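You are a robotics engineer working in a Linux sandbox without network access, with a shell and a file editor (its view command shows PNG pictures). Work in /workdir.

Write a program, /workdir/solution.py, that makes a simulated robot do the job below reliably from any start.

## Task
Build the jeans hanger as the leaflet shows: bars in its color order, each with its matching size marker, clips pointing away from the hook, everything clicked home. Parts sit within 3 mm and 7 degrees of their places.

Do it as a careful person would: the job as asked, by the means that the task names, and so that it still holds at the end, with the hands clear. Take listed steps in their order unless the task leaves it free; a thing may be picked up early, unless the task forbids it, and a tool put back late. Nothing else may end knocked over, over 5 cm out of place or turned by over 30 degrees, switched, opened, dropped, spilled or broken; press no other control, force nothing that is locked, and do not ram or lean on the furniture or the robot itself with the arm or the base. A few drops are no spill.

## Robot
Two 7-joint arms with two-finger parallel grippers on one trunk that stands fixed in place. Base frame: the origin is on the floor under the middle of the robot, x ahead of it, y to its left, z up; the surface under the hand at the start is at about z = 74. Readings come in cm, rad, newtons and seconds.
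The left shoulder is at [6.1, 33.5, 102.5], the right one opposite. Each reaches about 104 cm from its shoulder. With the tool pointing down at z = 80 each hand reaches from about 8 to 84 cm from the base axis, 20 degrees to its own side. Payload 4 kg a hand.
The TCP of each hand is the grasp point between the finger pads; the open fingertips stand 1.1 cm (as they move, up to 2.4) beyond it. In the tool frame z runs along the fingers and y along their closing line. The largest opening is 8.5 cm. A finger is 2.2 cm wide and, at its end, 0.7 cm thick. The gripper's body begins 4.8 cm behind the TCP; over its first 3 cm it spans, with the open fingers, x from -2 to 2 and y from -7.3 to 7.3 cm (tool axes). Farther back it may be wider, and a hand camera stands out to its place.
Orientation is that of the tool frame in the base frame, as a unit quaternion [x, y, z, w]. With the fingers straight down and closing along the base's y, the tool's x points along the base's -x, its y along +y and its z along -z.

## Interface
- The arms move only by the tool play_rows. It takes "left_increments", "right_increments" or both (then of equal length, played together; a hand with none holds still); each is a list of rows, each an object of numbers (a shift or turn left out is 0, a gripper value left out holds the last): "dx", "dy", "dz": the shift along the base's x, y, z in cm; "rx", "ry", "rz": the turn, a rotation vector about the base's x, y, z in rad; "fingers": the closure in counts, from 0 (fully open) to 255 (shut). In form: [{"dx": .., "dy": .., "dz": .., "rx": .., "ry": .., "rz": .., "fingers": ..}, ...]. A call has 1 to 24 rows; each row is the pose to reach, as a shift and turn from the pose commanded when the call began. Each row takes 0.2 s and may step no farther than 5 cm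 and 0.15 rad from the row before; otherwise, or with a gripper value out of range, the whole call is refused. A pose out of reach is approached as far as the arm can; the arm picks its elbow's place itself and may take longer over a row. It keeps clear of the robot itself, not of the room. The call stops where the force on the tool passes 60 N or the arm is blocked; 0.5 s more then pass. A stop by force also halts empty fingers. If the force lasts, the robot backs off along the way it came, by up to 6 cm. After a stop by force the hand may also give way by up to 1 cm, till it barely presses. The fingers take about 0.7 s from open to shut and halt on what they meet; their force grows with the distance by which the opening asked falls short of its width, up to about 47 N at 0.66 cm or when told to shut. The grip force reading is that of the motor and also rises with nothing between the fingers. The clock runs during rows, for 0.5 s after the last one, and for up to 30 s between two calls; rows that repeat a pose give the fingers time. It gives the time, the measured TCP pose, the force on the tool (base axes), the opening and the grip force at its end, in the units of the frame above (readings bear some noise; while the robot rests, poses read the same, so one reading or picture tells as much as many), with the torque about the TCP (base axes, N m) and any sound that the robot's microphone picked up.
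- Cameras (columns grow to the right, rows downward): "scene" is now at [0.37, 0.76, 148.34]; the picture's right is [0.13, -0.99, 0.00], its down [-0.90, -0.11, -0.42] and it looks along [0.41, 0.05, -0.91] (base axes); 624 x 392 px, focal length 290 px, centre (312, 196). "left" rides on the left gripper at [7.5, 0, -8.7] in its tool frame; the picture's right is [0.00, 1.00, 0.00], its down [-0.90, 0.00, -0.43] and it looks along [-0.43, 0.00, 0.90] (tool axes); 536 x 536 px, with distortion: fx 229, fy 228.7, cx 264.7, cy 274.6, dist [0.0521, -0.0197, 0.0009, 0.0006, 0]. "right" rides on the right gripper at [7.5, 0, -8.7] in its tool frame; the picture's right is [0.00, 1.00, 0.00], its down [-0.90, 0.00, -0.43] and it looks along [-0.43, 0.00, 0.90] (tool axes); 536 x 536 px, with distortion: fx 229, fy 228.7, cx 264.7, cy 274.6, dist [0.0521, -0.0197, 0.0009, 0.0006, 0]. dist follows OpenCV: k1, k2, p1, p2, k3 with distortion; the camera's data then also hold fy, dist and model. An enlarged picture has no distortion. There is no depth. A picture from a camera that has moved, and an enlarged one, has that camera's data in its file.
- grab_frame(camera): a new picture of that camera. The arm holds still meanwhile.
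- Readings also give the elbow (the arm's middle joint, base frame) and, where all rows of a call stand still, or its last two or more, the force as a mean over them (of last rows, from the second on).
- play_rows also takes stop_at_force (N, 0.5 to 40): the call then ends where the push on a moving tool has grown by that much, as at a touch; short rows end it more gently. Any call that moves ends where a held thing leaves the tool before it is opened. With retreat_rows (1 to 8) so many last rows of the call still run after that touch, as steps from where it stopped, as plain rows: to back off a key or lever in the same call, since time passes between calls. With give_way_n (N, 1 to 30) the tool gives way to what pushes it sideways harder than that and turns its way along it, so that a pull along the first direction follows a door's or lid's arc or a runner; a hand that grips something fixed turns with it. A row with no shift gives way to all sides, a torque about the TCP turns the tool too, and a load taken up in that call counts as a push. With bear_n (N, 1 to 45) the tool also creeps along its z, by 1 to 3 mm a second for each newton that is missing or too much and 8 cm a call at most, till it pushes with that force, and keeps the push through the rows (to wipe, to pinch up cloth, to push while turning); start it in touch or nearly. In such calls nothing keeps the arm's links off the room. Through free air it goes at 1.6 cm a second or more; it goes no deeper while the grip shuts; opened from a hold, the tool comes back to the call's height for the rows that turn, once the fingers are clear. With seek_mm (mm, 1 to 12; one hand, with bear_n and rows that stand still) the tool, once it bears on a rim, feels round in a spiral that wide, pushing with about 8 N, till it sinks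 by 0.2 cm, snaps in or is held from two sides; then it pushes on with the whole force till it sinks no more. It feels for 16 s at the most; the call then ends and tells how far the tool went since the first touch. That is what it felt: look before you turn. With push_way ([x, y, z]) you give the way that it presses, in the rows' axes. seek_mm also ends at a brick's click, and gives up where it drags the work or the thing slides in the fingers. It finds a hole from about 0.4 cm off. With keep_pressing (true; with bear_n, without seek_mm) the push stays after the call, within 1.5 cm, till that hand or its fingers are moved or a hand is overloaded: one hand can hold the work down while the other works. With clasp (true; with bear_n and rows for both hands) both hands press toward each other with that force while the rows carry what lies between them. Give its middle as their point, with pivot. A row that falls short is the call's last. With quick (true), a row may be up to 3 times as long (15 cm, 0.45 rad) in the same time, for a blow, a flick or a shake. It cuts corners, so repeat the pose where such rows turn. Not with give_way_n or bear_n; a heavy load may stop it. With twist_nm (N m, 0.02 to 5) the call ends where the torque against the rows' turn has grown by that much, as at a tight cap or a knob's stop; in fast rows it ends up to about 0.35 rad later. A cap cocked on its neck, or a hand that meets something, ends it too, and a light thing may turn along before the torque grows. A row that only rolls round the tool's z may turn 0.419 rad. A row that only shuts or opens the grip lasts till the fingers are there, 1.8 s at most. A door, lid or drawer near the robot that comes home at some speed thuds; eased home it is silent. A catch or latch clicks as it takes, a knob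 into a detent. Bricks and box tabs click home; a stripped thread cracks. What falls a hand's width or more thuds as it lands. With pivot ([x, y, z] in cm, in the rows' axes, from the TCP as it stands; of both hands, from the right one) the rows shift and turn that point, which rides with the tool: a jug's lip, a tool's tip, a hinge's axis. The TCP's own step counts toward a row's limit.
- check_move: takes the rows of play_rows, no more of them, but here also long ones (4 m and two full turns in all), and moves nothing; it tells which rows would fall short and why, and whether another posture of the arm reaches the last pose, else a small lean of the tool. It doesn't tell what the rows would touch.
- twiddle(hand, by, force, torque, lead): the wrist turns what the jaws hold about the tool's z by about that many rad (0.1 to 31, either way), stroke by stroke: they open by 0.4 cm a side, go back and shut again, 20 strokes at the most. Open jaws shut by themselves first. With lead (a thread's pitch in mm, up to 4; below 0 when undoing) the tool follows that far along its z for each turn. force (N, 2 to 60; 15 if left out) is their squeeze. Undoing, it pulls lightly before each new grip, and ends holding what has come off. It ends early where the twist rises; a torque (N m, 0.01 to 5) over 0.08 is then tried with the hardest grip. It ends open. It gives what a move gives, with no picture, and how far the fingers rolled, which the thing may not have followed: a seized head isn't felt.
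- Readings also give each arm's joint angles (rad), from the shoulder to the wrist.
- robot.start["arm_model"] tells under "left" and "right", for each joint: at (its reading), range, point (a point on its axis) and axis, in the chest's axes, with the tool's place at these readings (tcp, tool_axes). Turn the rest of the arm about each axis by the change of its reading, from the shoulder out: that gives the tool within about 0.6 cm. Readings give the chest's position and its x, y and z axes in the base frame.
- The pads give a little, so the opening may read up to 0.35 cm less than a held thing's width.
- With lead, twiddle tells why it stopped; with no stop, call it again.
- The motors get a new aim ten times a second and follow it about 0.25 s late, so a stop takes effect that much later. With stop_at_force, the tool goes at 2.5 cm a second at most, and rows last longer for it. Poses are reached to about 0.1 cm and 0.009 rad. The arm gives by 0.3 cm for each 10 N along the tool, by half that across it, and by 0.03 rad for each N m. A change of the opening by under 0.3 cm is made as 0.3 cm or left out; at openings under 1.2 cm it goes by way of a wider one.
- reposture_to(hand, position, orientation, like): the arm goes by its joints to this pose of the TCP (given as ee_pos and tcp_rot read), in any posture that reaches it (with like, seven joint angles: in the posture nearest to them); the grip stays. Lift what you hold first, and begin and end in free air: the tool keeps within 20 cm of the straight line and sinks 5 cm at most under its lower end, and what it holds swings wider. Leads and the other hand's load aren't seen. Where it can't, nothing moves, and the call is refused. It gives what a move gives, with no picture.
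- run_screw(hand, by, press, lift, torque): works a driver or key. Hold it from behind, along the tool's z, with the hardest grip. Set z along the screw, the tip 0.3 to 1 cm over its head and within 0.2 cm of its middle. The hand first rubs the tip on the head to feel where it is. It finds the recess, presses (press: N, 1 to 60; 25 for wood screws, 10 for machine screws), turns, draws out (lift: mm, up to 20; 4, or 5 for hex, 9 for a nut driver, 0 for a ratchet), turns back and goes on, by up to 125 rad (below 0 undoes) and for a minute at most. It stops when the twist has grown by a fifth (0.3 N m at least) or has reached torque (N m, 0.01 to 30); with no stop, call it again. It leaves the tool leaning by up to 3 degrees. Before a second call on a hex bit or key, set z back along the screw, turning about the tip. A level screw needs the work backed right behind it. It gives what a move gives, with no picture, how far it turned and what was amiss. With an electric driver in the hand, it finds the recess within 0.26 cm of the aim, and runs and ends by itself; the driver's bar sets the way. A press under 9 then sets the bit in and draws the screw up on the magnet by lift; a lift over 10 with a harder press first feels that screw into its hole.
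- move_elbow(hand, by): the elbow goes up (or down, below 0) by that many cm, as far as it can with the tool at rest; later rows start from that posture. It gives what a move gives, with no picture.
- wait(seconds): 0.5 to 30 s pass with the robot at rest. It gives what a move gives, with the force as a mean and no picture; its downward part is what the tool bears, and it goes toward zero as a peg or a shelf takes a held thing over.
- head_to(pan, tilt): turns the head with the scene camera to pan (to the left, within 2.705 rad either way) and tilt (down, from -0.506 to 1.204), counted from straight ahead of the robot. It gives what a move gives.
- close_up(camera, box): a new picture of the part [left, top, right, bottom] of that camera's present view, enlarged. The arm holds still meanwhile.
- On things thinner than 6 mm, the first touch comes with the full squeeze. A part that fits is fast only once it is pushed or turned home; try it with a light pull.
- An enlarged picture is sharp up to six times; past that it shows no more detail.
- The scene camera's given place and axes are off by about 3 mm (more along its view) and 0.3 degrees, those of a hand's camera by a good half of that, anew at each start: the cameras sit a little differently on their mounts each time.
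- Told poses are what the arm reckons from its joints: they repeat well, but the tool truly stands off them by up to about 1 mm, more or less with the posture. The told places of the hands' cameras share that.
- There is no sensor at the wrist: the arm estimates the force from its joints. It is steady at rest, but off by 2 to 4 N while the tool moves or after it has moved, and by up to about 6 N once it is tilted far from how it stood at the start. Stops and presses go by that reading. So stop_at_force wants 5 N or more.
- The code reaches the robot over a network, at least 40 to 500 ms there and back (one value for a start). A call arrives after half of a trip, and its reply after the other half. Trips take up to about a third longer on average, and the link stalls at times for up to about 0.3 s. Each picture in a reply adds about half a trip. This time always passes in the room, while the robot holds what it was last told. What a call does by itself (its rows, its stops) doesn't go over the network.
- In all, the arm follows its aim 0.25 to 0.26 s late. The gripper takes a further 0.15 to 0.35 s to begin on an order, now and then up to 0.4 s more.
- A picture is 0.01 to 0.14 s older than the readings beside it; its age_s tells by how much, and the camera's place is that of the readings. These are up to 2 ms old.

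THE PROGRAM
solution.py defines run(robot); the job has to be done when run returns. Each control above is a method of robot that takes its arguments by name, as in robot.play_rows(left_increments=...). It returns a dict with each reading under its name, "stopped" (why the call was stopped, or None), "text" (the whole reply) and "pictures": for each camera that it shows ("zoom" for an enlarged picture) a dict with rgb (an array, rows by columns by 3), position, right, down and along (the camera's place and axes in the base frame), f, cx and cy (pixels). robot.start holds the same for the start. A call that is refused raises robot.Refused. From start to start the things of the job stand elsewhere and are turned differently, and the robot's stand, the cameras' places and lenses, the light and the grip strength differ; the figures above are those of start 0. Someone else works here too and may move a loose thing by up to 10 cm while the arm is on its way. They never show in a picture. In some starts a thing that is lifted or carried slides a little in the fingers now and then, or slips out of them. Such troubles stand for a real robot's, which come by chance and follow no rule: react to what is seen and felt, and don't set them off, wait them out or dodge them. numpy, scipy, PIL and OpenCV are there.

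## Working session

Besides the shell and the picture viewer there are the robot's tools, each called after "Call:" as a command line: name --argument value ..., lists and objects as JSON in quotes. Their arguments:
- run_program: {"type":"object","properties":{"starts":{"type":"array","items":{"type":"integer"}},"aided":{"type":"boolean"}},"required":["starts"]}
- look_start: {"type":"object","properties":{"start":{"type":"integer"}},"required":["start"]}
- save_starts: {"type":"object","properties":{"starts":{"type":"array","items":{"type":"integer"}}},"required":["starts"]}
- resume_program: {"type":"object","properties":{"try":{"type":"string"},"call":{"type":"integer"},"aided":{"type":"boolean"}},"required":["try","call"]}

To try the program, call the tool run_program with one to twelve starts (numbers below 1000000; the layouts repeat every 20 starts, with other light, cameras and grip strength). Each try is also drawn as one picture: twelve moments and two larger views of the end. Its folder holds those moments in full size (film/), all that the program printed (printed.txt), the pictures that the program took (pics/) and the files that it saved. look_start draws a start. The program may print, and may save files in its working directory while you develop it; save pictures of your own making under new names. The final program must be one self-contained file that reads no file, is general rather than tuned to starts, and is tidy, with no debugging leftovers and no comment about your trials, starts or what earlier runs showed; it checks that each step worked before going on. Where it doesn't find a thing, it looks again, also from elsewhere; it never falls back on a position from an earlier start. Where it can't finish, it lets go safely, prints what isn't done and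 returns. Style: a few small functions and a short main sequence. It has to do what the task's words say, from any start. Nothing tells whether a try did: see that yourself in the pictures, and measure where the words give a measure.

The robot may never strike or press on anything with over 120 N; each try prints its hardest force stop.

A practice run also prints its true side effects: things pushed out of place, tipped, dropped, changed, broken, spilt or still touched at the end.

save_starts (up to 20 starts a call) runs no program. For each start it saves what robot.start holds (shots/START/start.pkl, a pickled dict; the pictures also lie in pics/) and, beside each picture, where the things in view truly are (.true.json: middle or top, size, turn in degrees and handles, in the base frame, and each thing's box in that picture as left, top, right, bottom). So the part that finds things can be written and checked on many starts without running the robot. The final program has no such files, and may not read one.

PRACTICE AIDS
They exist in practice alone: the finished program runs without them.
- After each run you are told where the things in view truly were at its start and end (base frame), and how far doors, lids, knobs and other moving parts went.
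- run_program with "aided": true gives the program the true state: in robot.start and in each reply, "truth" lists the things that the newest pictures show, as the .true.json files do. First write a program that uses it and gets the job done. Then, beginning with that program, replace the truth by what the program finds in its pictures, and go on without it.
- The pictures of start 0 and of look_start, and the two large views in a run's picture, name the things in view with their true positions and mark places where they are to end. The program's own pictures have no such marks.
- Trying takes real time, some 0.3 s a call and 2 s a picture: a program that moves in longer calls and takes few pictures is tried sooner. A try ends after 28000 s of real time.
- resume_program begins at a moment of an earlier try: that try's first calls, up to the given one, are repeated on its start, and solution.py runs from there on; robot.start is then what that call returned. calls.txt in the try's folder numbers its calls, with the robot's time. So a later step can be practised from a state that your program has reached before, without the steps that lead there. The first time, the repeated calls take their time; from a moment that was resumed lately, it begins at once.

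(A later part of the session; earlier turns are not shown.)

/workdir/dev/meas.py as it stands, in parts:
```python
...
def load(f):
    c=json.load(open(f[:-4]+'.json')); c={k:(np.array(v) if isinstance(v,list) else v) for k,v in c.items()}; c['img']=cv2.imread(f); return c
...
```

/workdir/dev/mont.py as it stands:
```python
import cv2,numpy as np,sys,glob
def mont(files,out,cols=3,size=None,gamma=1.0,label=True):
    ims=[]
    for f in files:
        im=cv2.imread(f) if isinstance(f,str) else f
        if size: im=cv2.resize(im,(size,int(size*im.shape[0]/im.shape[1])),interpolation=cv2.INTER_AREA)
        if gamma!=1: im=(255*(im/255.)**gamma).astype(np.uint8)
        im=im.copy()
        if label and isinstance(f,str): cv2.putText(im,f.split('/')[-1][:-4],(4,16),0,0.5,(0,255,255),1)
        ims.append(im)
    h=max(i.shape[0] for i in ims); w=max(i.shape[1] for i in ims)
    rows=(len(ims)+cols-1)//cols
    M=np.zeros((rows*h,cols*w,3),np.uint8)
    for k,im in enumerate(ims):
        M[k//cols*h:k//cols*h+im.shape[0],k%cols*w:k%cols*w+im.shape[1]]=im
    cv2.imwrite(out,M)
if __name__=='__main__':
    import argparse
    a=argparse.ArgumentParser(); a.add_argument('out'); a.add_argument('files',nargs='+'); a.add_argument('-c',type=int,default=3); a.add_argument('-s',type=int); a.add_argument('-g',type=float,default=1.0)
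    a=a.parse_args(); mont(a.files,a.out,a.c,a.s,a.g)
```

Call:
run_program --starts '[0]' --aided true

```text
start 0: the program ran to its end; ended at 100 s after 81 calls; force stops 0; side effects: none; picture: runs/005_start0/film.png
truly, at the start (base frame, cm): hanger frame middle [45.1, 4.4, 75.4], turned -90.0 degrees; hanger hook middle [34.5, 26.1, 75.7], turned -90.0 degrees; pink hanger bar middle [45.1, 39.5, 75.3], turned -90.0 degrees; teal hanger bar middle [45.1, 48.5, 75.3], turned -90.0 degrees; yellow hanger bar middle [45.1, 35.0, 75.3], turned -90.0 degrees; purple hanger bar middle [45.1, 44.0, 75.3], turned -90.0 degrees; hanger clip middle [38.8, -21.4, 75.8], turned -84.0 degrees; hanger clip middle [44.7, -21.4, 75.8], turned -98.0 degrees; hanger clip middle [53.0, -18.0, 75.6], turned -13.0 degrees; hanger clip middle [63.7, -24.9, 75.3], turned 38.0 degrees; hanger clip middle [38.4, -30.4, 75.8], turned -98.0 degrees; hanger clip middle [47.6, -29.7, 75.6], turned 92.0 degrees; hanger clip middle [51.1, -37.6, 75.0], turned 153.0 degrees; hanger clip middle [59.9, -31.7, 75.6], turned 3.0 degrees; pink size marker middle [30.2, -17.4, 75.7], turned -37.0 degrees; teal size marker middle [34.4, -37.6, 75.0], turned -18.0 degrees
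truly, at the end (base frame, cm): hanger frame middle [45.1, 4.4, 75.4], turned -90.0 degrees; hanger hook middle [34.5, 26.1, 75.7], turned -90.0 degrees; pink hanger bar middle [45.1, 39.5, 75.3], turned -90.0 degrees; teal hanger bar middle [45.1, 48.5, 75.3], turned -90.0 degrees; yellow hanger bar middle [45.1, 35.0, 75.3], turned -90.0 degrees; purple hanger bar middle [45.1, 44.0, 75.3], turned -90.0 degrees; hanger clip middle [38.8, -21.4, 75.8], turned -84.0 degrees; hanger clip middle [44.7, -21.4, 75.8], turned -98.0 degrees; hanger clip middle [53.0, -18.0, 75.6], turned -13.0 degrees; hanger clip middle [63.7, -24.9, 75.3], turned 38.0 degrees; hanger clip middle [38.4, -30.4, 75.8], turned -98.0 degrees; hanger clip middle [47.6, -29.7, 75.6], turned 92.0 degrees; hanger clip middle [51.1, -37.6, 75.0], turned 153.0 degrees; hanger clip middle [59.9, -31.7, 75.6], turned 3.0 degrees; pink size marker middle [30.2, -17.4, 75.7], turned -37.0 degrees; teal size marker middle [34.4, -37.6, 75.0], turned -18.0 degrees
0.002 None F [0.6, 0.8, -2.4] gap 5.89 0.0 q [0.428, 0.724, -0.347, 1.799, 0.367, 0.682, 2.157] []
goto left [42.   5.  77.5] err [-0.07 -0.01  0.03] 0.003 None F [0.7, -1.1, 1.7] gap 8.48 0.0 q [0.438, 0.75, -0.335, 1.806, 0.38, 0.649, 2.145] []
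clock: 70.0
left_ee_pos: [41.95, 5.02, 75.68]
left_tcp_rot: [-0.001, 1.0, 0.0, -0.001]
left_force: [0.5, 1.1, 1.6]
left_wrist_torque: [-0.08, 0.18, -0.01]
left_finger_gap: 8.48
left_grasp_force: 0.1
left_joint angles: [0.449, 0.785, -0.319, 1.815, 0.4, 0.606, 2.128]
left_elbow: [32.99, 20.7, 132.4]
right_ee_pos: [46.36, -28.27, 106.73]
right_tcp_rot: [-0.001, 1.0, 0.0, 0.001]
right_force: [0.5, -0.4, 1.5]
right_wrist_torque: [0.02, -0.08, 0.06]
right_finger_gap: 8.53
right_grasp_force: 0.1
right_joint angles: [-0.714, 0.576, -1.41, 1.496, 0.569, 1.545, 2.464]
right_elbow: [22.19, -48.5, 138.1]
left joints allow a turn about the tool's z of: [1.571, -6.283]
chest position: [0.02, 0.01, 102.5]
chest axes: [[1.0, 0.0, 0.0], [0.0, 1.0, 0.0], [0.0, 0.0, 1.0]]
head pan, tilt: [0.126, 1.141]
stopped in row 10 (left hand): the force on the tool changed by as much as was asked; the commanded pose now lies on the row's line, as far along as the tool got
goto left [42  5 79] err [ 0.03 -0.13  0.04] 0.008 None F [0.8, 0.0, 0.0] gap 8.48 0.1 q [0.422, 0.726, -0.361, 1.796, 0.377, 0.688, 2.155] []
goto left [42 14 92] err [-0.02  0.01 -0.08] 0.004 None F [1.7, 0.4, 1.4] gap 8.48 0.1 q [0.143, 0.424, -0.471, 1.817, 0.234, 0.958, 2.429] []
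goto right [ 42 -12 100] err [-0.01  0.07 -0.02] 0.005 None F [1.7, -1.7, 0.1] gap 8.53 0.1 q [-0.213, 1.911, -2.896, 2.026, 1.412, 1.995, 3.058] []
goto left [42 14 92] err [-0.02  0.01  0.01] 0.004 None F [1.6, 0.1, 0.0] gap 8.48 0.1 q [0.141, 0.424, -0.471, 1.815, 0.232, 0.96, 2.429] []
zoom [176, 247, 353, 425] 3.05 times; it has an f, cx and cy of its own
zoom [209, 255, 320, 366] 4.85 times; it has an f, cx and cy of its own
goto left [42 14 92] err [-0.01  0.06  0.01] 0.005 None F [0.4, -1.8, 1.6] gap 8.53 0.1 q [0.394, 0.38, -0.119, 1.827, 0.056, 0.937, 1.031] []
zoom [176, 248, 354, 425] 3.03 times; it has an f, cx and cy of its own
zoom [209, 255, 320, 366] 4.85 times; it has an f, cx and cy of its own
goto left [42 14 92] err [-0.04  0.02 -0.02] 0.007 None F [1.3, 0.8, 1.4] gap 8.53 0.0 q [0.672, 0.379, 0.253, 1.836, -0.113, 0.944, -0.37] []
zoom [176, 247, 353, 425] 3.05 times; it has an f, cx and cy of its own
zoom [209, 255, 320, 366] 4.85 times; it has an f, cx and cy of its own
```

```bash
cd /workdir; grep -v -E '^(right_|chest|head|left_elbow|left_joint|left_wrist|left_tcp)' runs/005_start0/printed.txt | cut -c1-260; tail -3 runs/005_start0/calls.txt
```

```text
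goto left [42  5 84] err [-0.04 -0.04 -0.07] 0.003 None F [0.5, 0.5, 1.1] gap 8.53 0.2 q [0.426, 0.63, -0.353, 1.759, 0.286, 0.805, 2.224] []
counts 0 8.53 0.0 3.2 [41.97, 4.94, 84.02]
counts 40 7.24 0.1 5.2 [41.96, 4.94, 84.01]
counts 80 5.83 0.1 6.6 [41.96, 4.95, 84.01]
counts 120 4.51 0.1 8.5 [41.96, 4.94, 84.01]
counts 160 3.13 0.1 9.8 [41.96, 4.94, 84.01]
counts 180 2.51 0.0 11.2 [41.96, 4.95, 84.01]
counts 200 1.84 0.1 13.0 [41.96, 4.95, 84.01]
counts 220 1.11 0.0 14.3 [41.96, 4.94, 84.01]
counts 255 0.0 33.0 15.7 [41.96, 4.95, 84.01]
goto left [42.  5. 80.] err [ 0.03  0.05 -0.05] 0.0 None F [1.0, 0.9, 1.6] gap 0.0 33.4 q [0.442, 0.7, -0.326, 1.792, 0.326, 0.703, 2.194] []
err [-0.03 -0.05  0.05] [0. 0. 0.] 17.2 [1.0, 0.9, 1.6]
err [-0.02 -0.03 -0.02] [0. 0. 0.] 18.2 [1.1, 0.7, 1.6]
err [ 0.09  0.09 -0.03] [0. 0. 0.] 19.2 [1.4, 1.5, 1.6]
err [-0.03 -0.04 -0.02] [0. 0. 0.] 20.2 [0.5, -1.3, 0.5]
after wait [-0.02 -0.03 -0.02] [0. 0. 0.]
goto left [44.  6. 80.] err [ 0.04 -0.03 -0.1 ] 0.002 None F [1.0, -0.5, -0.2] gap 0.0 33.4 q [0.396, 0.719, -0.335, 1.754, 0.33, 0.724, 2.238] []
err [-0.04  0.03  0.1 ] [ 0.    -0.002  0.   ] 23.8 [1.0, -0.5, -0.2]
err [-0.04  0.04 -0.04] [0. 0. 0.] 24.8 [0.7, 0.6, 0.6]
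err [ 0.1  -0.03 -0.03] [0. 0. 0.] 25.8 [0.7, -1.0, -0.1]
err [-0.01 -0.07  0.07] [0. 0. 0.] 26.7 [0.7, 0.3, 0.7]
after wait [-0.02  0.06 -0.03] [0. 0. 0.]
goto left [44.  6. 79.] err [-0.03  0.02  0.01] 0.0 None F [0.9, -0.8, 1.3] gap 0.0 33.4 q [0.403, 0.733, -0.326, 1.765, 0.34, 0.7, 2.227] []
err [ 0.03 -0.02 -0.01] [0. 0. 0.] 30.4 [0.9, -0.8, 1.3]
err [-0.07 -0.02 -0.04] [0. 0. 0.] 31.4 [0.2, 0.5, 2.9]
err [ 0.03  0.08 -0.02] [0. 0. 0.] 32.4 [0.7, -0.4, 2.2]
err [ 0.03 -0.02  0.07] [0. 0. 0.] 33.3 [1.1, -1.0, 1.0]
after wait [-0.07 -0.02 -0.03] [0. 0. 0.]
goto left [44.  6. 79.] err [-0.05  0.01  0.01] 0.0 None F [0.4, 0.0, 0.0] gap 0.0 33.7 q [0.401, 0.733, -0.328, 1.765, 0.342, 0.7, 2.227] []
creep [43.96  6.01 79.02] [0.0, 1.0, 0.0, 0.0]
creep [43.95  6.01 79.01] [0.0, 1.0, 0.0, 0.0]
creep [43.96  6.01 79.02] [0.0, 1.0, 0.0, 0.0]
creep [44.07  6.05 79.05] [0.0, 1.0, 0.0, 0.0]
creep [44.06  6.04 79.05] [0.0, 1.0, 0.0, 0.0]
creep [44.07  6.05 79.05] [0.0, 1.0, 0.0, 0.0]
creep [44.06  6.05 79.05] [0.0, 1.0, 0.0, 0.0]
creep [44.07  6.04 79.05] [0.0, 1.0, 0.0, 0.0]
creep [44.07  6.04 79.05] [0.0, 1.0, 0.0, 0.0]
creep [43.96  6.02 79.02] [0.0, 1.0, 0.0, 0.0]
creep [43.97  6.03 79.03] [0.0, 1.0, 0.0, 0.0]
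creep [43.97  6.03 79.03] [0.0, 1.0, 0.0, 0.0]
goto left [42.   5.  78.2] err [ 0.02 -0.01 -0.08] 0.003 None F [0.7, 0.2, 0.7] gap 0.0 33.8 q [0.45, 0.735, -0.316, 1.805, 0.351, 0.658, 2.171] []
clock: 52.7
left_ee_pos: [41.98, 4.99, 76.99]
left_force: [1.1, 0.4, 1.0]
left_finger_gap: 0.0
left_grasp_force: 36.3
left joints allow a turn about the tool's z of: [1.571, -6.283]
stopped in row 7 (left hand): the force on the tool changed by as much as was asked; the commanded pose now lies on the row's line, as far along as the tool got
goto left [42  5 79] err [ 0.01 -0.04  0.03] 0.003 None F [0.7, -0.4, 0.0] gap 0.0 33.5 q [0.44, 0.719, -0.332, 1.799, 0.349, 0.679, 2.173] []
goto left [42.   5.  78.2] err [-0.04  0.05 -0.04] 0.0 None F [1.4, -0.6, 1.7] gap 2.48 0.0 q [0.443, 0.735, -0.325, 1.806, 0.358, 0.658, 2.166] []
clock: 58.3
left_ee_pos: [42.0, 5.06, 76.98]
left_force: [-0.1, -0.4, 4.2]
left_finger_gap: 2.48
left_grasp_force: 0.1
left joints allow a turn about the tool's z of: [1.571, -6.283]
stopped in row 7 (left hand): the force on the tool changed by as much as was asked; the commanded pose now lies on the row's line, as far along as the tool got
goto left [42  5 79] err [-0.04  0.01  0.02] 0.003 None F [1.3, 0.6, -1.7] gap 2.48 0.1 q [0.435, 0.719, -0.339, 1.803, 0.356, 0.679, 2.164] []
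goto left [42.   5.  77.5] err [ 0.   -0.07 -0.02] 0.0 None F [1.9, 0.5, 2.1] gap 5.89 0.1 q [0.445, 0.75, -0.326, 1.806, 0.372, 0.644, 2.152] []
clock: 63.8
left_ee_pos: [42.06, 4.93, 76.52]
left_force: [0.8, -0.3, 3.6]
left_finger_gap: 5.89
left_grasp_force: 0.2
left joints allow a turn about the tool's z of: [1.571, -6.283]
stopped in row 7 (left hand): the force on the tool changed by as much as was asked; the commanded pose now lies on the row's line, as far along as the tool got
goto left [42  5 79] err [ 0.01  0.07 -0.05] 0.002 None F [0.6, 0.8, -2.4] gap 5.89 0.0 q [0.428, 0.724, -0.347, 1.799, 0.367, 0.682, 2.157] []
goto left [42.   5.  77.5] err [-0.07 -0.01  0.03] 0.003 None F [0.7, -1.1, 1.7] gap 8.48 0.0 q [0.438, 0.75, -0.335, 1.806, 0.38, 0.649, 2.145] []
clock: 70.0
left_ee_pos: [41.95, 5.02, 75.68]
left_force: [0.5, 1.1, 1.6]
left_finger_gap: 8.48
left_grasp_force: 0.1
left joints allow a turn about the tool's z of: [1.571, -6.283]
stopped in row 10 (left hand): the force on the tool changed by as much as was asked; the commanded pose now lies on the row's line, as far along as the tool got
goto left [42  5 79] err [ 0.03 -0.13  0.04] 0.008 None F [0.8, 0.0, 0.0] gap 8.48 0.1 q [0.422, 0.726, -0.361, 1.796, 0.377, 0.688, 2.155] []
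goto left [42 14 92] err [-0.02  0.01 -0.08] 0.004 None F [1.7, 0.4, 1.4] gap 8.48 0.1 q [0.143, 0.424, -0.471, 1.817, 0.234, 0.958, 2.429] []
goto right [ 42 -12 100] err [-0.01  0.07 -0.02] 0.005 None F [1.7, -1.7, 0.1] gap 8.53 0.1 q [-0.213, 1.911, -2.896, 2.026, 1.412, 1.995, 3.058] []
goto left [42 14 92] err [-0.02  0.01  0.01] 0.004 None F [1.6, 0.1, 0.0] gap 8.48 0.1 q [0.141, 0.424, -0.471, 1.815, 0.232, 0.96, 2.429] []
zoom [176, 247, 353, 425] 3.05 times; it has an f, cx and cy of its own
zoom [209, 255, 320, 366] 4.85 times; it has an f, cx and cy of its own
goto left [42 14 92] err [-0.01  0.06  0.01] 0.005 None F [0.4, -1.8, 1.6] gap 8.53 0.1 q [0.394, 0.38, -0.119, 1.827, 0.056, 0.937, 1.031] []
zoom [176, 248, 354, 425] 3.03 times; it has an f, cx and cy of its own
zoom [209, 255, 320, 366] 4.85 times; it has an f, cx and cy of its own
goto left [42 14 92] err [-0.04  0.02 -0.02] 0.007 None F [1.3, 0.8, 1.4] gap 8.53 0.0 q [0.672, 0.379, 0.253, 1.836, -0.113, 0.944, -0.37] []
zoom [176, 247, 353, 425] 3.05 times; it has an f, cx and cy of its own
zoom [209, 255, 320, 366] 4.85 times; it has an f, cx and cy of its own
79 97.4 s play_rows
80 97.7 s close_up
81 99.6 s play_rows
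```

```bash
cd /workdir; F=($(ls runs/005_start0/pics/*zoom.png)); python3 dev/mont.py /tmp/a.png ${F[@]:0:4} -c 2 -g 0.6; python3 dev/mont.py /tmp/b.png ${F[4]} ${F[6]} ${F[8]} ${F[5]} ${F[7]} ${F[9]} -g 0.6; ls runs/005_start0/pics/
```

```text
000_left.json
000_left.png
000_right.json
000_right.png
000_scene.json
000_scene.png
003_zoom.json
003_zoom.png
007_zoom.json
007_zoom.png
012_zoom.json
012_zoom.png
016_zoom.json
016_zoom.png
078_right.json
078_right.png
079_zoom.json
079_zoom.png
081_zoom.json
081_zoom.png
085_right.json
085_right.png
086_zoom.json
086_zoom.png
089_zoom.json
089_zoom.png
093_right.json
093_right.png
094_zoom.json
094_zoom.png
096_zoom.json
096_zoom.png
```

View /tmp/a.png

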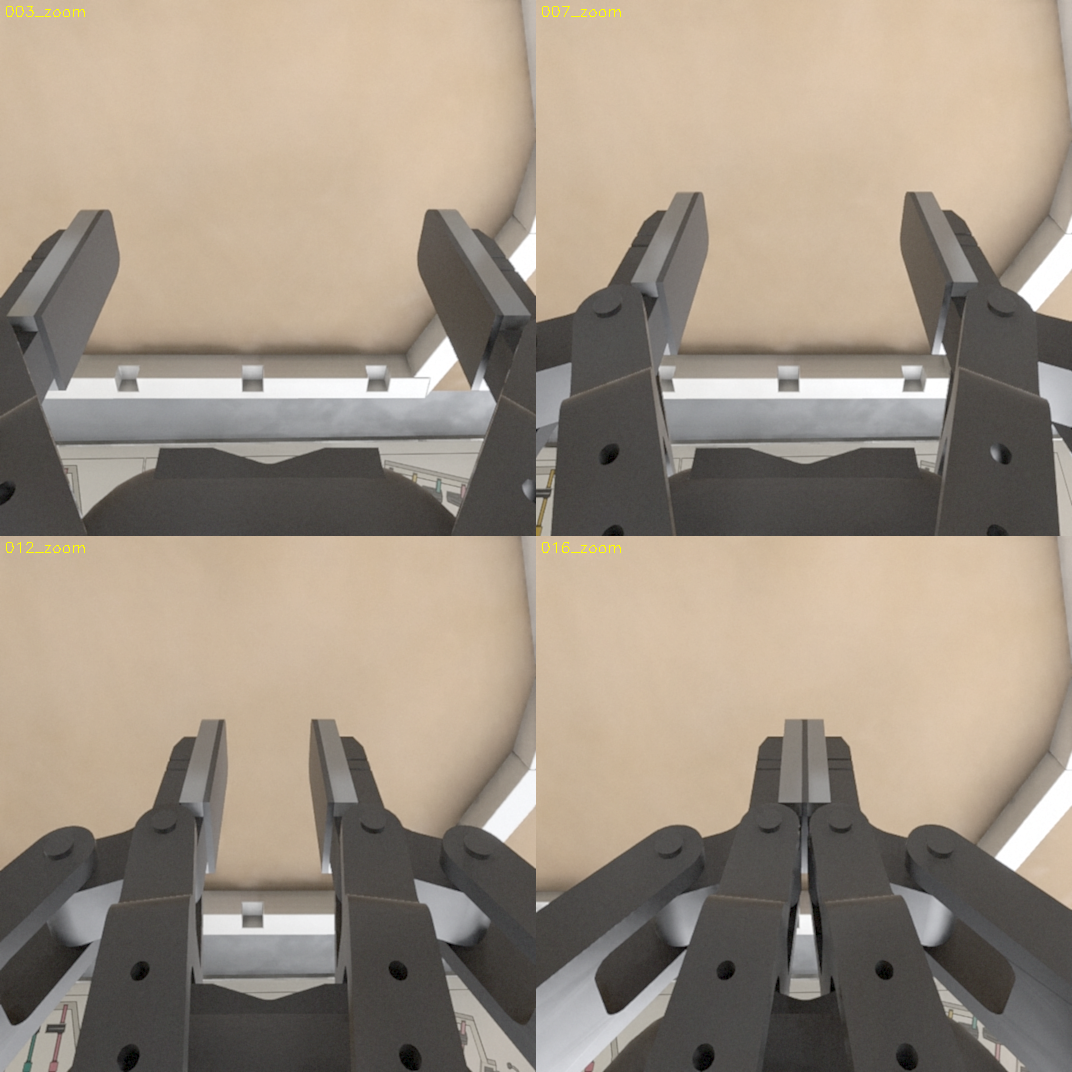

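View /tmp/b.png

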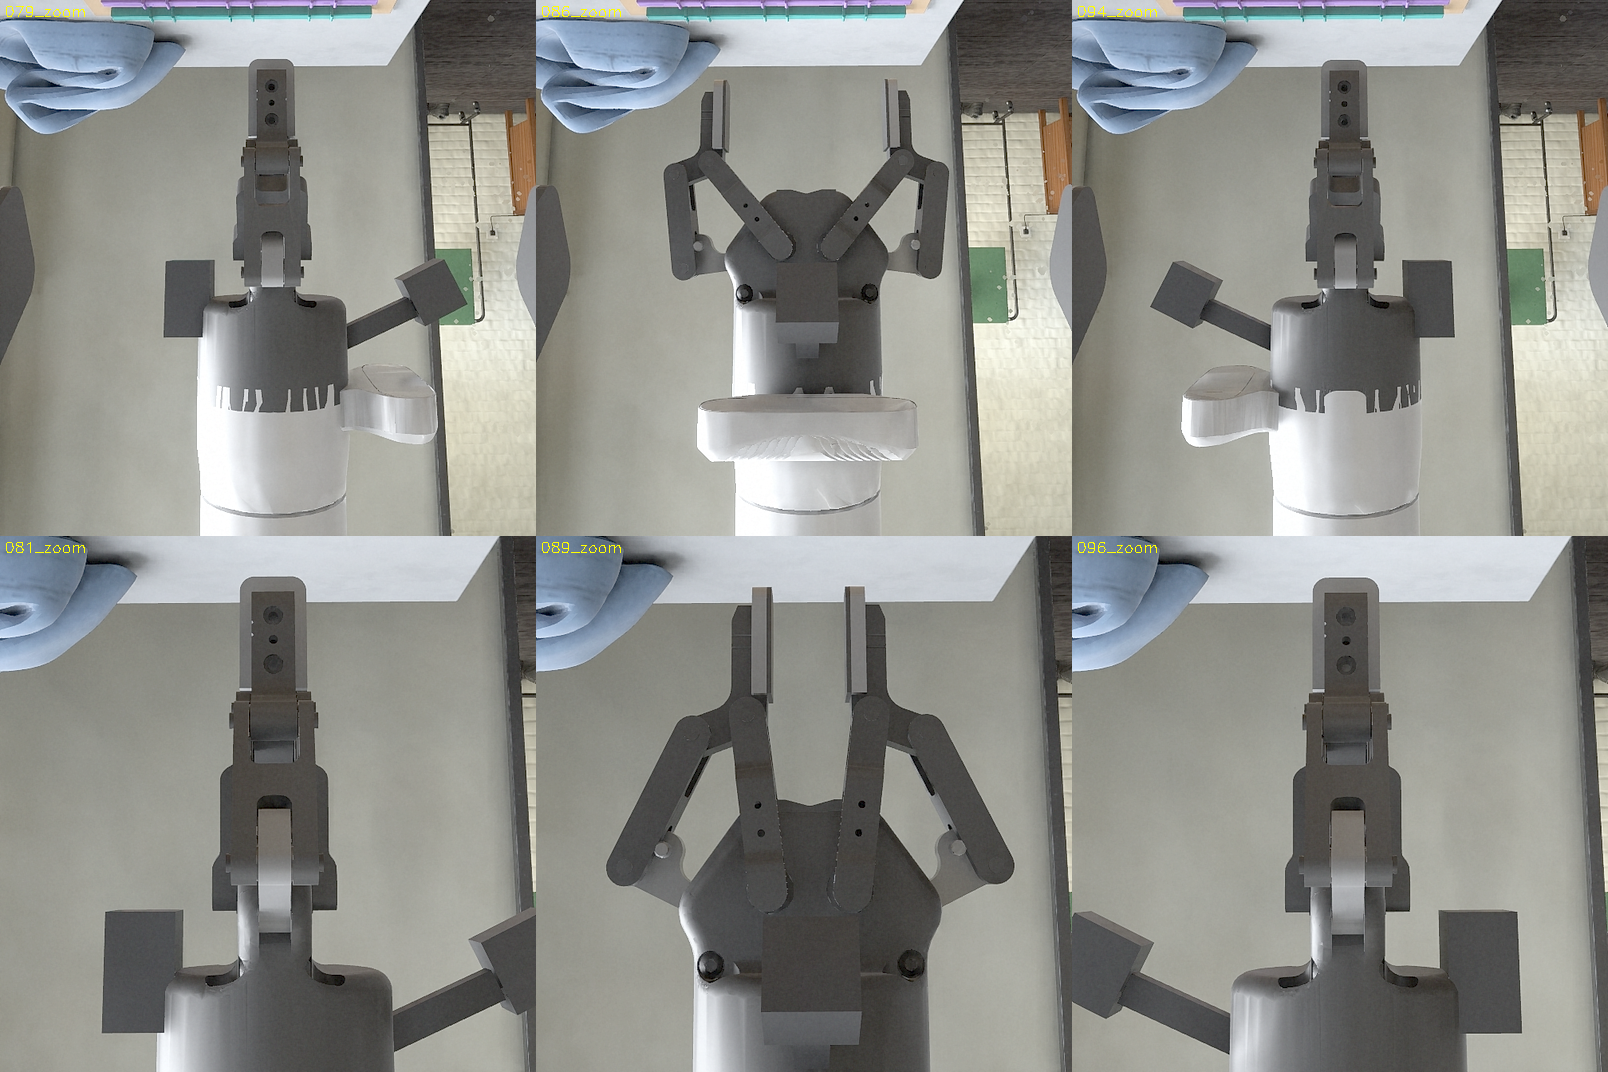

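```bash
mkdir -p /workdir/src; cd /workdir; cat > src/a_geometry.py <<'E'
import cv2
import numpy as np
from scipy.spatial.transform import Rotation

X, Y, Z = np.eye(3)


# ---------------------------------------------------------------- poses (4 x 4 matrices, cm and rad)

def pose(position=(0, 0, 0), turn=(0, 0, 0)):
    matrix = np.eye(4)
    turn = np.asarray(turn, float)
    matrix[:3, :3] = turn if turn.ndim == 2 else cv2.Rodrigues(turn)[0]
    matrix[:3, 3] = position
    return matrix


def inverse(matrix):
    return pose(-matrix[:3, 3] @ matrix[:3, :3], matrix[:3, :3].T)


def apply(matrix, points):
    return np.asarray(points) @ matrix[:3, :3].T + matrix[:3, 3]


def turn_between(start, end):
    return Rotation.from_matrix(end[:3, :3] @ start[:3, :3].T).as_rotvec()


def nudged(matrix, shift=(0, 0, 0), turn=(0, 0, 0), about=None):
    """The pose turned about a point (its own origin if none is given) and shifted, in the outer axes."""
    about = matrix[:3, 3] if about is None else about
    return pose(about + shift, turn) @ pose(-about) @ matrix


def unit(vectors):
    return vectors / np.maximum(np.linalg.norm(vectors, axis=-1, keepdims=True), 1e-9)


# ---------------------------------------------------------------- shapes

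FACES = np.array([[0, 1, 2], [4, 5, 6], [0, 1, 5], [1, 2, 6], [2, 3, 7], [3, 0, 4]])
EDGES = np.array([[i + a, (i + 1) % 4 + a, a // 4, 2 + i] for a in (0, 4) for i in range(4)]
                 + [[i, i + 4, 2 + i, 2 + (i - 1) % 4] for i in range(4)])


def prism(outline, low, high, axis=2):
    """The eight corners of a four-sided outline drawn out along an axis."""
    return np.vstack([np.insert(np.array(outline, float), axis, level, axis=1) for level in (low, high)])


def box(x0, x1, y0, y1, z0, z1):
    return prism([(x0, y0), (x1, y0), (x1, y1), (x0, y1)], z0, z1)


def planes_of(blocks):
    a, b, c = (blocks[:, FACES[:, i]] for i in range(3))
    normals = unit(np.cross(b - a, c - a))
    normals *= np.sign(np.sum(normals * (a - blocks.mean(1, keepdims=True)), -1, keepdims=True))
    return normals, np.sum(normals * a, -1)


def depth_outside(planes, points):
    """For each point and block, about how far the point lies outside it (below 0: inside)."""
    normals, offsets = planes
    return ((points @ normals.reshape(-1, 3).T).reshape(len(points), -1, 6) - offsets).max(2)


def ray_blocked(planes, points, ends):
    normals, offsets = planes
    flat, shape = normals.reshape(-1, 3).T, (len(points), -1, 6)
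    room = offsets - (points @ flat).reshape(shape)
    speed = ((ends - points) @ flat).reshape(shape)
    when = room / np.where(np.abs(speed) < 1e-9, 1e-9, speed)
    enter = np.where(speed <= -1e-9, when, 0).max(2)
    return (np.maximum(enter, 0) < np.where(speed > -1e-9, when, 1).min(2)).any(1)


class Shape:
    """A rigid body made of convex blocks, with points along its outer edges."""

    def __init__(self, blocks, spacing=0.12, bevel=0.04):
        self.blocks, self.bevel = np.array(blocks), bevel
        self.planes = planes_of(self.blocks)
        self.corners = self.blocks.reshape(-1, 3)
        samples = []
        for k, (block, normals) in enumerate(zip(self.blocks, self.planes[0])):
            for e, (i, j, first, second) in enumerate(EDGES):
                count = max(1, round(np.linalg.norm(block[j] - block[i]) / spacing))
                samples += [np.r_[block[i] + t * (block[j] - block[i]), normals[first], normals[second], k, e, t]
                            for t in (np.arange(count) + 0.5) / count]
        samples = np.array(samples)
        points, first, second = samples[:, :3], samples[:, 3:6], samples[:, 6:9]
        outer = np.all([depth_outside(self.planes, points + 0.02 * (a * first + b * second)).min(1) > 0
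                        for a, b in ((1, 1), (1, -1), (-1, 1))], axis=0)
        self.points, self.first, self.second = points[outer], first[outer], second[outer]
        self.index = samples[outer, 9:]
E
cat > src/b_camera.py <<'E'


# ---------------------------------------------------------------- pictures and fitting shapes to them

class View:
    """An undistorted picture. `mount` is a 4 x 4 correction of the told camera pose, shared by a camera's views."""

    def __init__(self, picture, mount):
        self.rgb, self.mount = np.ascontiguousarray(picture["rgb"]), mount
        axes = np.column_stack([picture[k] for k in ("right", "down", "along")])
        self.told = pose(picture["position"], Rotation.from_matrix(axes).as_matrix())
        self.f, self.centre = picture["f"], np.array([picture["cx"], picture["cy"]]) - 0.5
        self.size = np.array(self.rgb.shape[1::-1])
        self.tone = cv2.GaussianBlur(np.sqrt(self.rgb.astype(np.float32) / 255 + 0.01), (0, 0), 0.8)
        self.screens = np.zeros((0, 8, 3))

    @property
    def pose(self):
        return self.told @ self.mount

    def pixels(self, points):
        local = apply(inverse(self.pose), points)
        return self.centre + self.f * local[..., :2] / np.maximum(local[..., 2:], 0.5)

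    def on_level(self, pixels, height):
        pixels = np.asarray(pixels, float)
        rays = np.insert((pixels - self.centre) / self.f, 2, 1, axis=-1) @ self.pose[:3, :3].T
        return self.pose[:3, 3] + rays * (height - self.pose[2, 3]) / rays[..., 2:]

    def scale(self, point):
        """Pixels per cm at that point."""
        return self.f / max(apply(inverse(self.pose), point)[2], 0.5)

    def holds(self, pixels, margin=3):
        return np.all((pixels >= margin) & (pixels < self.size - margin - 1), axis=-1)

    def outline(self, blocks):
        mask = np.zeros(self.rgb.shape[:2], np.uint8)
        for corners in self.pixels(blocks):
            cv2.fillConvexPoly(mask, cv2.convexHull(np.int32(np.round(corners * 8))), 1, shift=3)
        return mask


def sample(image, pixels):
    pixels = np.float32(pixels)
    return cv2.remap(image, pixels[..., 0], pixels[..., 1], cv2.INTER_LINEAR, borderMode=cv2.BORDER_REPLICATE)


def seen_edges(view, shape, place, others):
    """The shape's edge points that the view shows: indices, places, outward directions, and which are outlines."""
    eye = apply(inverse(place), view.pose[:3, 3])
    sight = unit(eye - shape.points)
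    facing = np.array([np.sum(sight * shape.first, 1), np.sum(sight * shape.second, 1)])
    out = shape.first + shape.second
    across = unit(np.cross(np.cross(shape.first, shape.second), sight))
    across *= np.sign(np.sum(across * out, 1, keepdims=True) + 1e-9)
    rim = facing.min(0) < 0.04
    corner = out / (1 + np.sum(shape.first * shape.second, 1, keepdims=True))
    points = shape.points + shape.bevel * (np.where(rim[:, None], across, unit(out)) - corner)
    keep = np.flatnonzero((facing.max(0) > 0.04) & view.holds(view.pixels(apply(place, points))))
    if len(keep):
        keep = keep[~ray_blocked(shape.planes, shape.points[keep] + 0.01 * out[keep], eye)]
    screens = np.concatenate([view.screens, *others])
    if len(keep) and len(screens):
        keep = keep[~ray_blocked(planes_of(screens), apply(place, shape.points[keep] + 0.01 * out[keep]),
                                 view.pose[:3, 3])]
    along = np.cross(shape.first[keep], shape.second[keep]) @ place[:3, :3].T
    return keep, apply(place, points[keep]), along, across[keep] @ place[:3, :3].T, rim[keep]


def find_edges(view, pixels, normals, reach):
    """Searches across each predicted edge for the picture's own: its offset in pixels and its contrast."""
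    steps = np.arange(-reach - 2, reach + 3)
    line = pixels[:, None] + steps[:, None] * normals[:, None]
    sideways = normals[:, None, ::-1] * (1.5, -1.5)
    profile = sum(sample(view.tone, line + k * sideways) for k in (-1, 0, 1)) / 3
    slope = np.linalg.norm(profile[:, 2:] - profile[:, :-2], axis=2)
    before, here, after = slope[:, :-2], slope[:, 1:-1], slope[:, 2:]
    merit = np.where((here >= before) & (here > after), np.sqrt(here), 0) * np.exp(-(steps[2:-2] / reach) ** 2)
    pick = np.arange(len(pixels)), merit.argmax(1)
    bend = np.minimum(before[pick] - 2 * here[pick] + after[pick], -1e-6)
    offset = steps[2:-2][pick[1]] + np.clip(0.5 * (before[pick] - after[pick]) / bend, -0.5, 0.5)
    return offset, np.where(merit[pick] > 0, here[pick], 0)


def edge_terms(view, shape, place, reach, others=()):
    """Per edge point: its place, the pixel shift per cm moved, the misfit in pixels and a weight."""
    keep, points, along, across, rim = seen_edges(view, shape, place, others)
    if not len(keep):
        return np.zeros((0, 3)), np.zeros((0, 3)), np.zeros(0), np.zeros(0), keep
    pixels = view.pixels(points)
    normals = unit(view.pixels(points + 0.01 * along) - pixels)[:, ::-1] * (1, -1)
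    slopes = np.stack([np.sum((view.pixels(points + 0.01 * e) - pixels) * normals, 1) for e in (X, Y, Z)], 1) * 100
    span = max(2, int(round(reach * view.scale(points.mean(0)))))
    offset, contrast = find_edges(view, pixels, normals, span)
    weight = np.clip((contrast - 0.02) / 0.06, 0, 1) * np.where(rim, 1, 0.5) / (1 + (offset / (0.4 * span)) ** 2)
    return points, slopes, offset, weight, keep
E
cat > dev/fitdims.py <<'E'
import sys,json,glob
exec(open('/workdir/src/a_geometry.py').read()+open('/workdir/src/b_camera.py').read())
from scipy.optimize import least_squares
np.set_printoptions(precision=3,suppress=True,linewidth=160)
def loadpic(f):
    c=json.load(open(f[:-4]+'.json')); c={k:(np.array(v) if isinstance(v,list) else v) for k,v in c.items()}; c['rgb']=cv2.imread(f)[:,:,::-1]; return c
def draw(view,items,gamma=0.7,up=1):
    im=(255*(view.rgb[:,:,::-1]/255.)**gamma).astype(np.uint8).copy()
    if up>1: im=cv2.resize(im,None,fx=up,fy=up,interpolation=cv2.INTER_CUBIC)
    for shape,place in items:
        keep,pts,_,_,rim=seen_edges(view,shape,place,())
        for p,r in zip(view.pixels(pts),rim): cv2.circle(im,tuple(np.int32(np.round(((p+.5)*up-.5)*8))),6,(0,255,0) if r else (0,0,255),-1,cv2.LINE_AA,3)
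    return im
def fit_dims(maker,dims,free,obs,places,mounts,reaches=(0.4,0.25,0.15,0.1,0.08,0.08),spacing=0.12,bevel=0.04,mount_sigma=(0.2,0.003),prior=0.3):
    """obs: list of (view, place index). Fits places, dims and mounts together."""
    d0=dict(dims)
    for reach in reaches:
        shape=Shape(maker(**dims),spacing,bevel)
        dB=[(np.array(maker(**{**dims,k:dims[k]+1e-3}))-shape.blocks)/1e-3 for k in free]
        n=6*len(places)+6*len(mounts)+len(free); H=np.zeros((n,n)); g=np.zeros(n); res=[]
        for view,k in obs:
            pts,sl,off,w,keep=edge_terms(view,shape,places[k],reach)
            if not len(keep): continue
            J=np.zeros((len(pts),n)); T=places[k]
            J[:,6*k:6*k+3]=sl; J[:,6*k+3:6*k+6]=np.cross(pts-T[:3,3],sl)
            m=[i for i,M in enumerate(mounts) if M is view.mount][0]; o=6*len(places)+6*m; C=view.pose
            J[:,o:o+3]=-sl@C[:3,:3]; J[:,o+3:o+6]=-np.cross(pts-C[:3,3],sl)@C[:3,:3]
            b,e,t=shape.index[keep].T; b=b.astype(int); e=e.astype(int)
            for i,D in enumerate(dB):
                dp=D[b,EDGES[e,0]]*(1-t[:,None])+D[b,EDGES[e,1]]*t[:,None]
                J[:,6*len(places)+6*len(mounts)+i]=np.sum(sl*(dp@T[:3,:3].T),1)
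            w=w/20
            H+=J.T@(J*w[:,None]); g+=J.T@(w*off); res.append((np.median(np.abs(off[w>0.01]))/view.scale(pts.mean(0))*10,len(pts)))
        for m,M in enumerate(mounts):
            o=6*len(places)+6*m; s=np.repeat(mount_sigma,3)**-2.; H[o:o+6,o:o+6]+=np.diag(s); g[o:o+6]-=s*np.r_[M[:3,3],turn_between(np.eye(4),M)]
        for i,k in enumerate(free):
            o=6*len(places)+6*len(mounts)+i; H[o,o]+=prior**-2; g[o]-=prior**-2*(dims[k]-d0[k])
        x=np.linalg.solve(H+1e-2*np.eye(n),g)
        for k in range(len(places)): places[k]=nudged(places[k],x[6*k:6*k+3],x[6*k+3:6*k+6])
        for m,M in enumerate(mounts): o=6*len(places)+6*m; M[:]=M@pose(x[o:o+3],x[o+3:o+6])
        dims={**dims,**{k:dims[k]+x[6*len(places)+6*len(mounts)+i] for i,k in enumerate(free)}}
    print({k:round(float(v),3) for k,v in dims.items()}); print('res mm',np.array([r[0] for r in res]))
    for M in mounts: print('mount',M[:3,3],turn_between(np.eye(4),M))
    for T in places: print('place',T[:3,3],np.degrees(Rotation.from_matrix(T[:3,:3]).as_euler('xyz')))
    return dims,Shape(maker(**dims),spacing,bevel)
E
cat > dev/f1.py <<'E'
exec(open('/workdir/dev/fitdims.py').read())
from mont import mont
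d='/workdir/runs/004_start0/pics/'
def clip(o,s,h,r,L,w,a0,a1,b0,b1,c0,c1,z0):
    return [box(-o,-s,-w,w,0,r),box(s,o,-w,w,0,r),box(-o,o,-w,w,r,h),
            prism([(o,z0),(L,z0),(L,a1),(o,a0)],-w,w,1),prism([(o,b0),(L,b1),(L,c1),(o,c0)],-w,w,1)]
dims=dict(o=1.2,s=0.65,h=2.4,r=1.6,L=4.6,w=1.0,a0=0.5,a1=0.77,b0=1.85,b1=0.87,c0=2.4,c1=1.37,z0=0)
M=np.eye(4)
V={i:View(loadpic(d+f'{i:03d}_zoom.png'),M) for i in (22,25,27,29,32,34,36,39,41,43)}
def P(c,yaw,roll): return pose(c,Rotation.from_euler('xyz',[roll,0,yaw],degrees=True).as_matrix())@pose([-1.7,0,-1.2])
places=[P([38.8,-21.4,75.8],-84,0),P([44.7,-21.4,75.8],-98,0),P([47.6,-29.7,75.6],92,90),P([53,-18,75.6],-13,90)]
obs=[(V[22],0),(V[25],0),(V[22],1),(V[25],1),(V[27],2),(V[29],2),(V[32],3),(V[34],3)]
mont([draw(v,[(Shape(clip(**dims)),places[k])]) for v,k in obs],'/tmp/a.png',4,400)
dims,sh=fit_dims(clip,dims,[],obs,places,[M])
dims,sh=fit_dims(clip,dims,[k for k in dims if k!='L'],obs,places,[M],reaches=(0.1,0.08,0.06,0.05,0.05))
mont([draw(v,[(sh,places[k])]) for v,k in obs[1:]],'/tmp/b.png',3)
E
cd dev; python3 f1.py
```

```text
{'o': 1.2, 's': 0.65, 'h': 2.4, 'r': 1.6, 'L': 4.6, 'w': 1.0, 'a0': 0.5, 'a1': 0.77, 'b0': 1.85, 'b1': 0.87, 'c0': 2.4, 'c1': 1.37, 'z0': 0.0}
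res mm [0.065 0.122 0.172 0.056 0.087 0.115 0.127 0.112]
mount [0.001 0.166 0.002] [-0.001  0.002 -0.001]
place [ 38.714 -19.509  74.769] [ -0.609   0.089 -83.698]
place [ 45.087 -19.491  74.777] [  1.124   0.167 -98.024]
place [ 46.584 -31.271  75.704] [90.08  -0.149 92.192]
place [ 51.777 -16.281  75.738] [ 89.676  -0.047 -12.429]
{'o': 1.206, 's': 0.651, 'h': 2.378, 'r': 1.593, 'L': 4.6, 'w': 0.993, 'a0': 0.456, 'a1': 0.766, 'b0': 1.824, 'b1': 0.862, 'c0': 2.38, 'c1': 1.378, 'z0': -0.011}
res mm [0.049 0.048 0.137 0.04  0.063 0.058 0.079 0.115]
mount [0.    0.176 0.01 ] [-0.001  0.002 -0.   ]
place [ 38.739 -19.508  74.781] [ -0.315   0.085 -83.779]
place [ 45.087 -19.493  74.8  ] [  1.053   0.28  -97.914]
place [ 46.605 -31.27   75.728] [90.435 -0.095 92.139]
place [ 51.792 -16.289  75.747] [ 89.785   0.104 -12.446]
```

View /tmp/a.png

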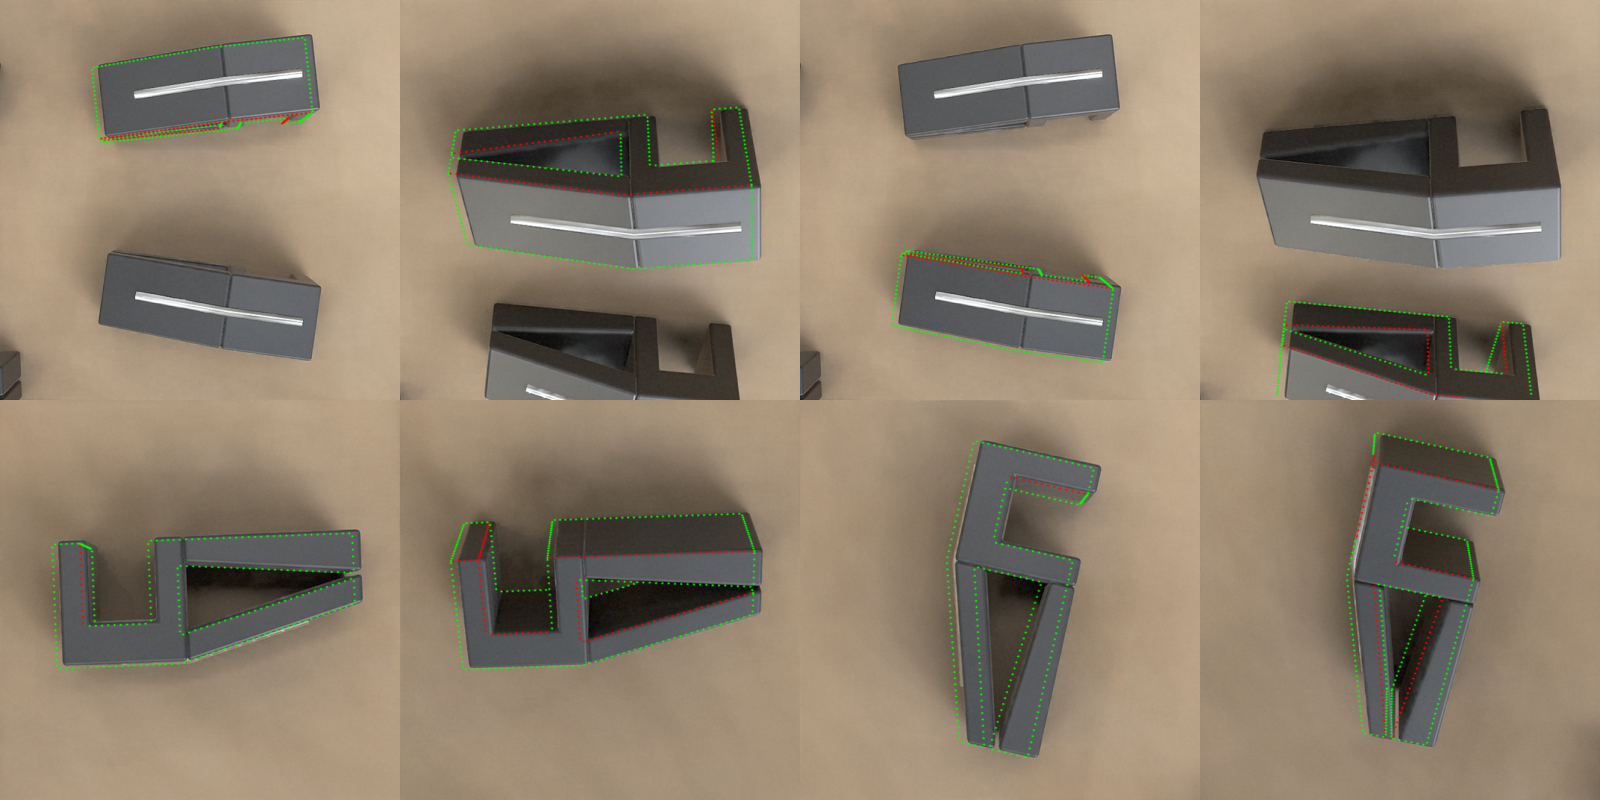

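```bash
cd /workdir; ls . src dev runs
```

```text
.:
dev
pics
runs
shots
solution.py
src
start0

dev:
e1.py
e2.py
explib.py
f1.py
fitdims.py
meas.py
mont.py

runs:
002_start1
003_start0
004_start0
005_start0

src:
a_geometry.py
b_camera.py
```

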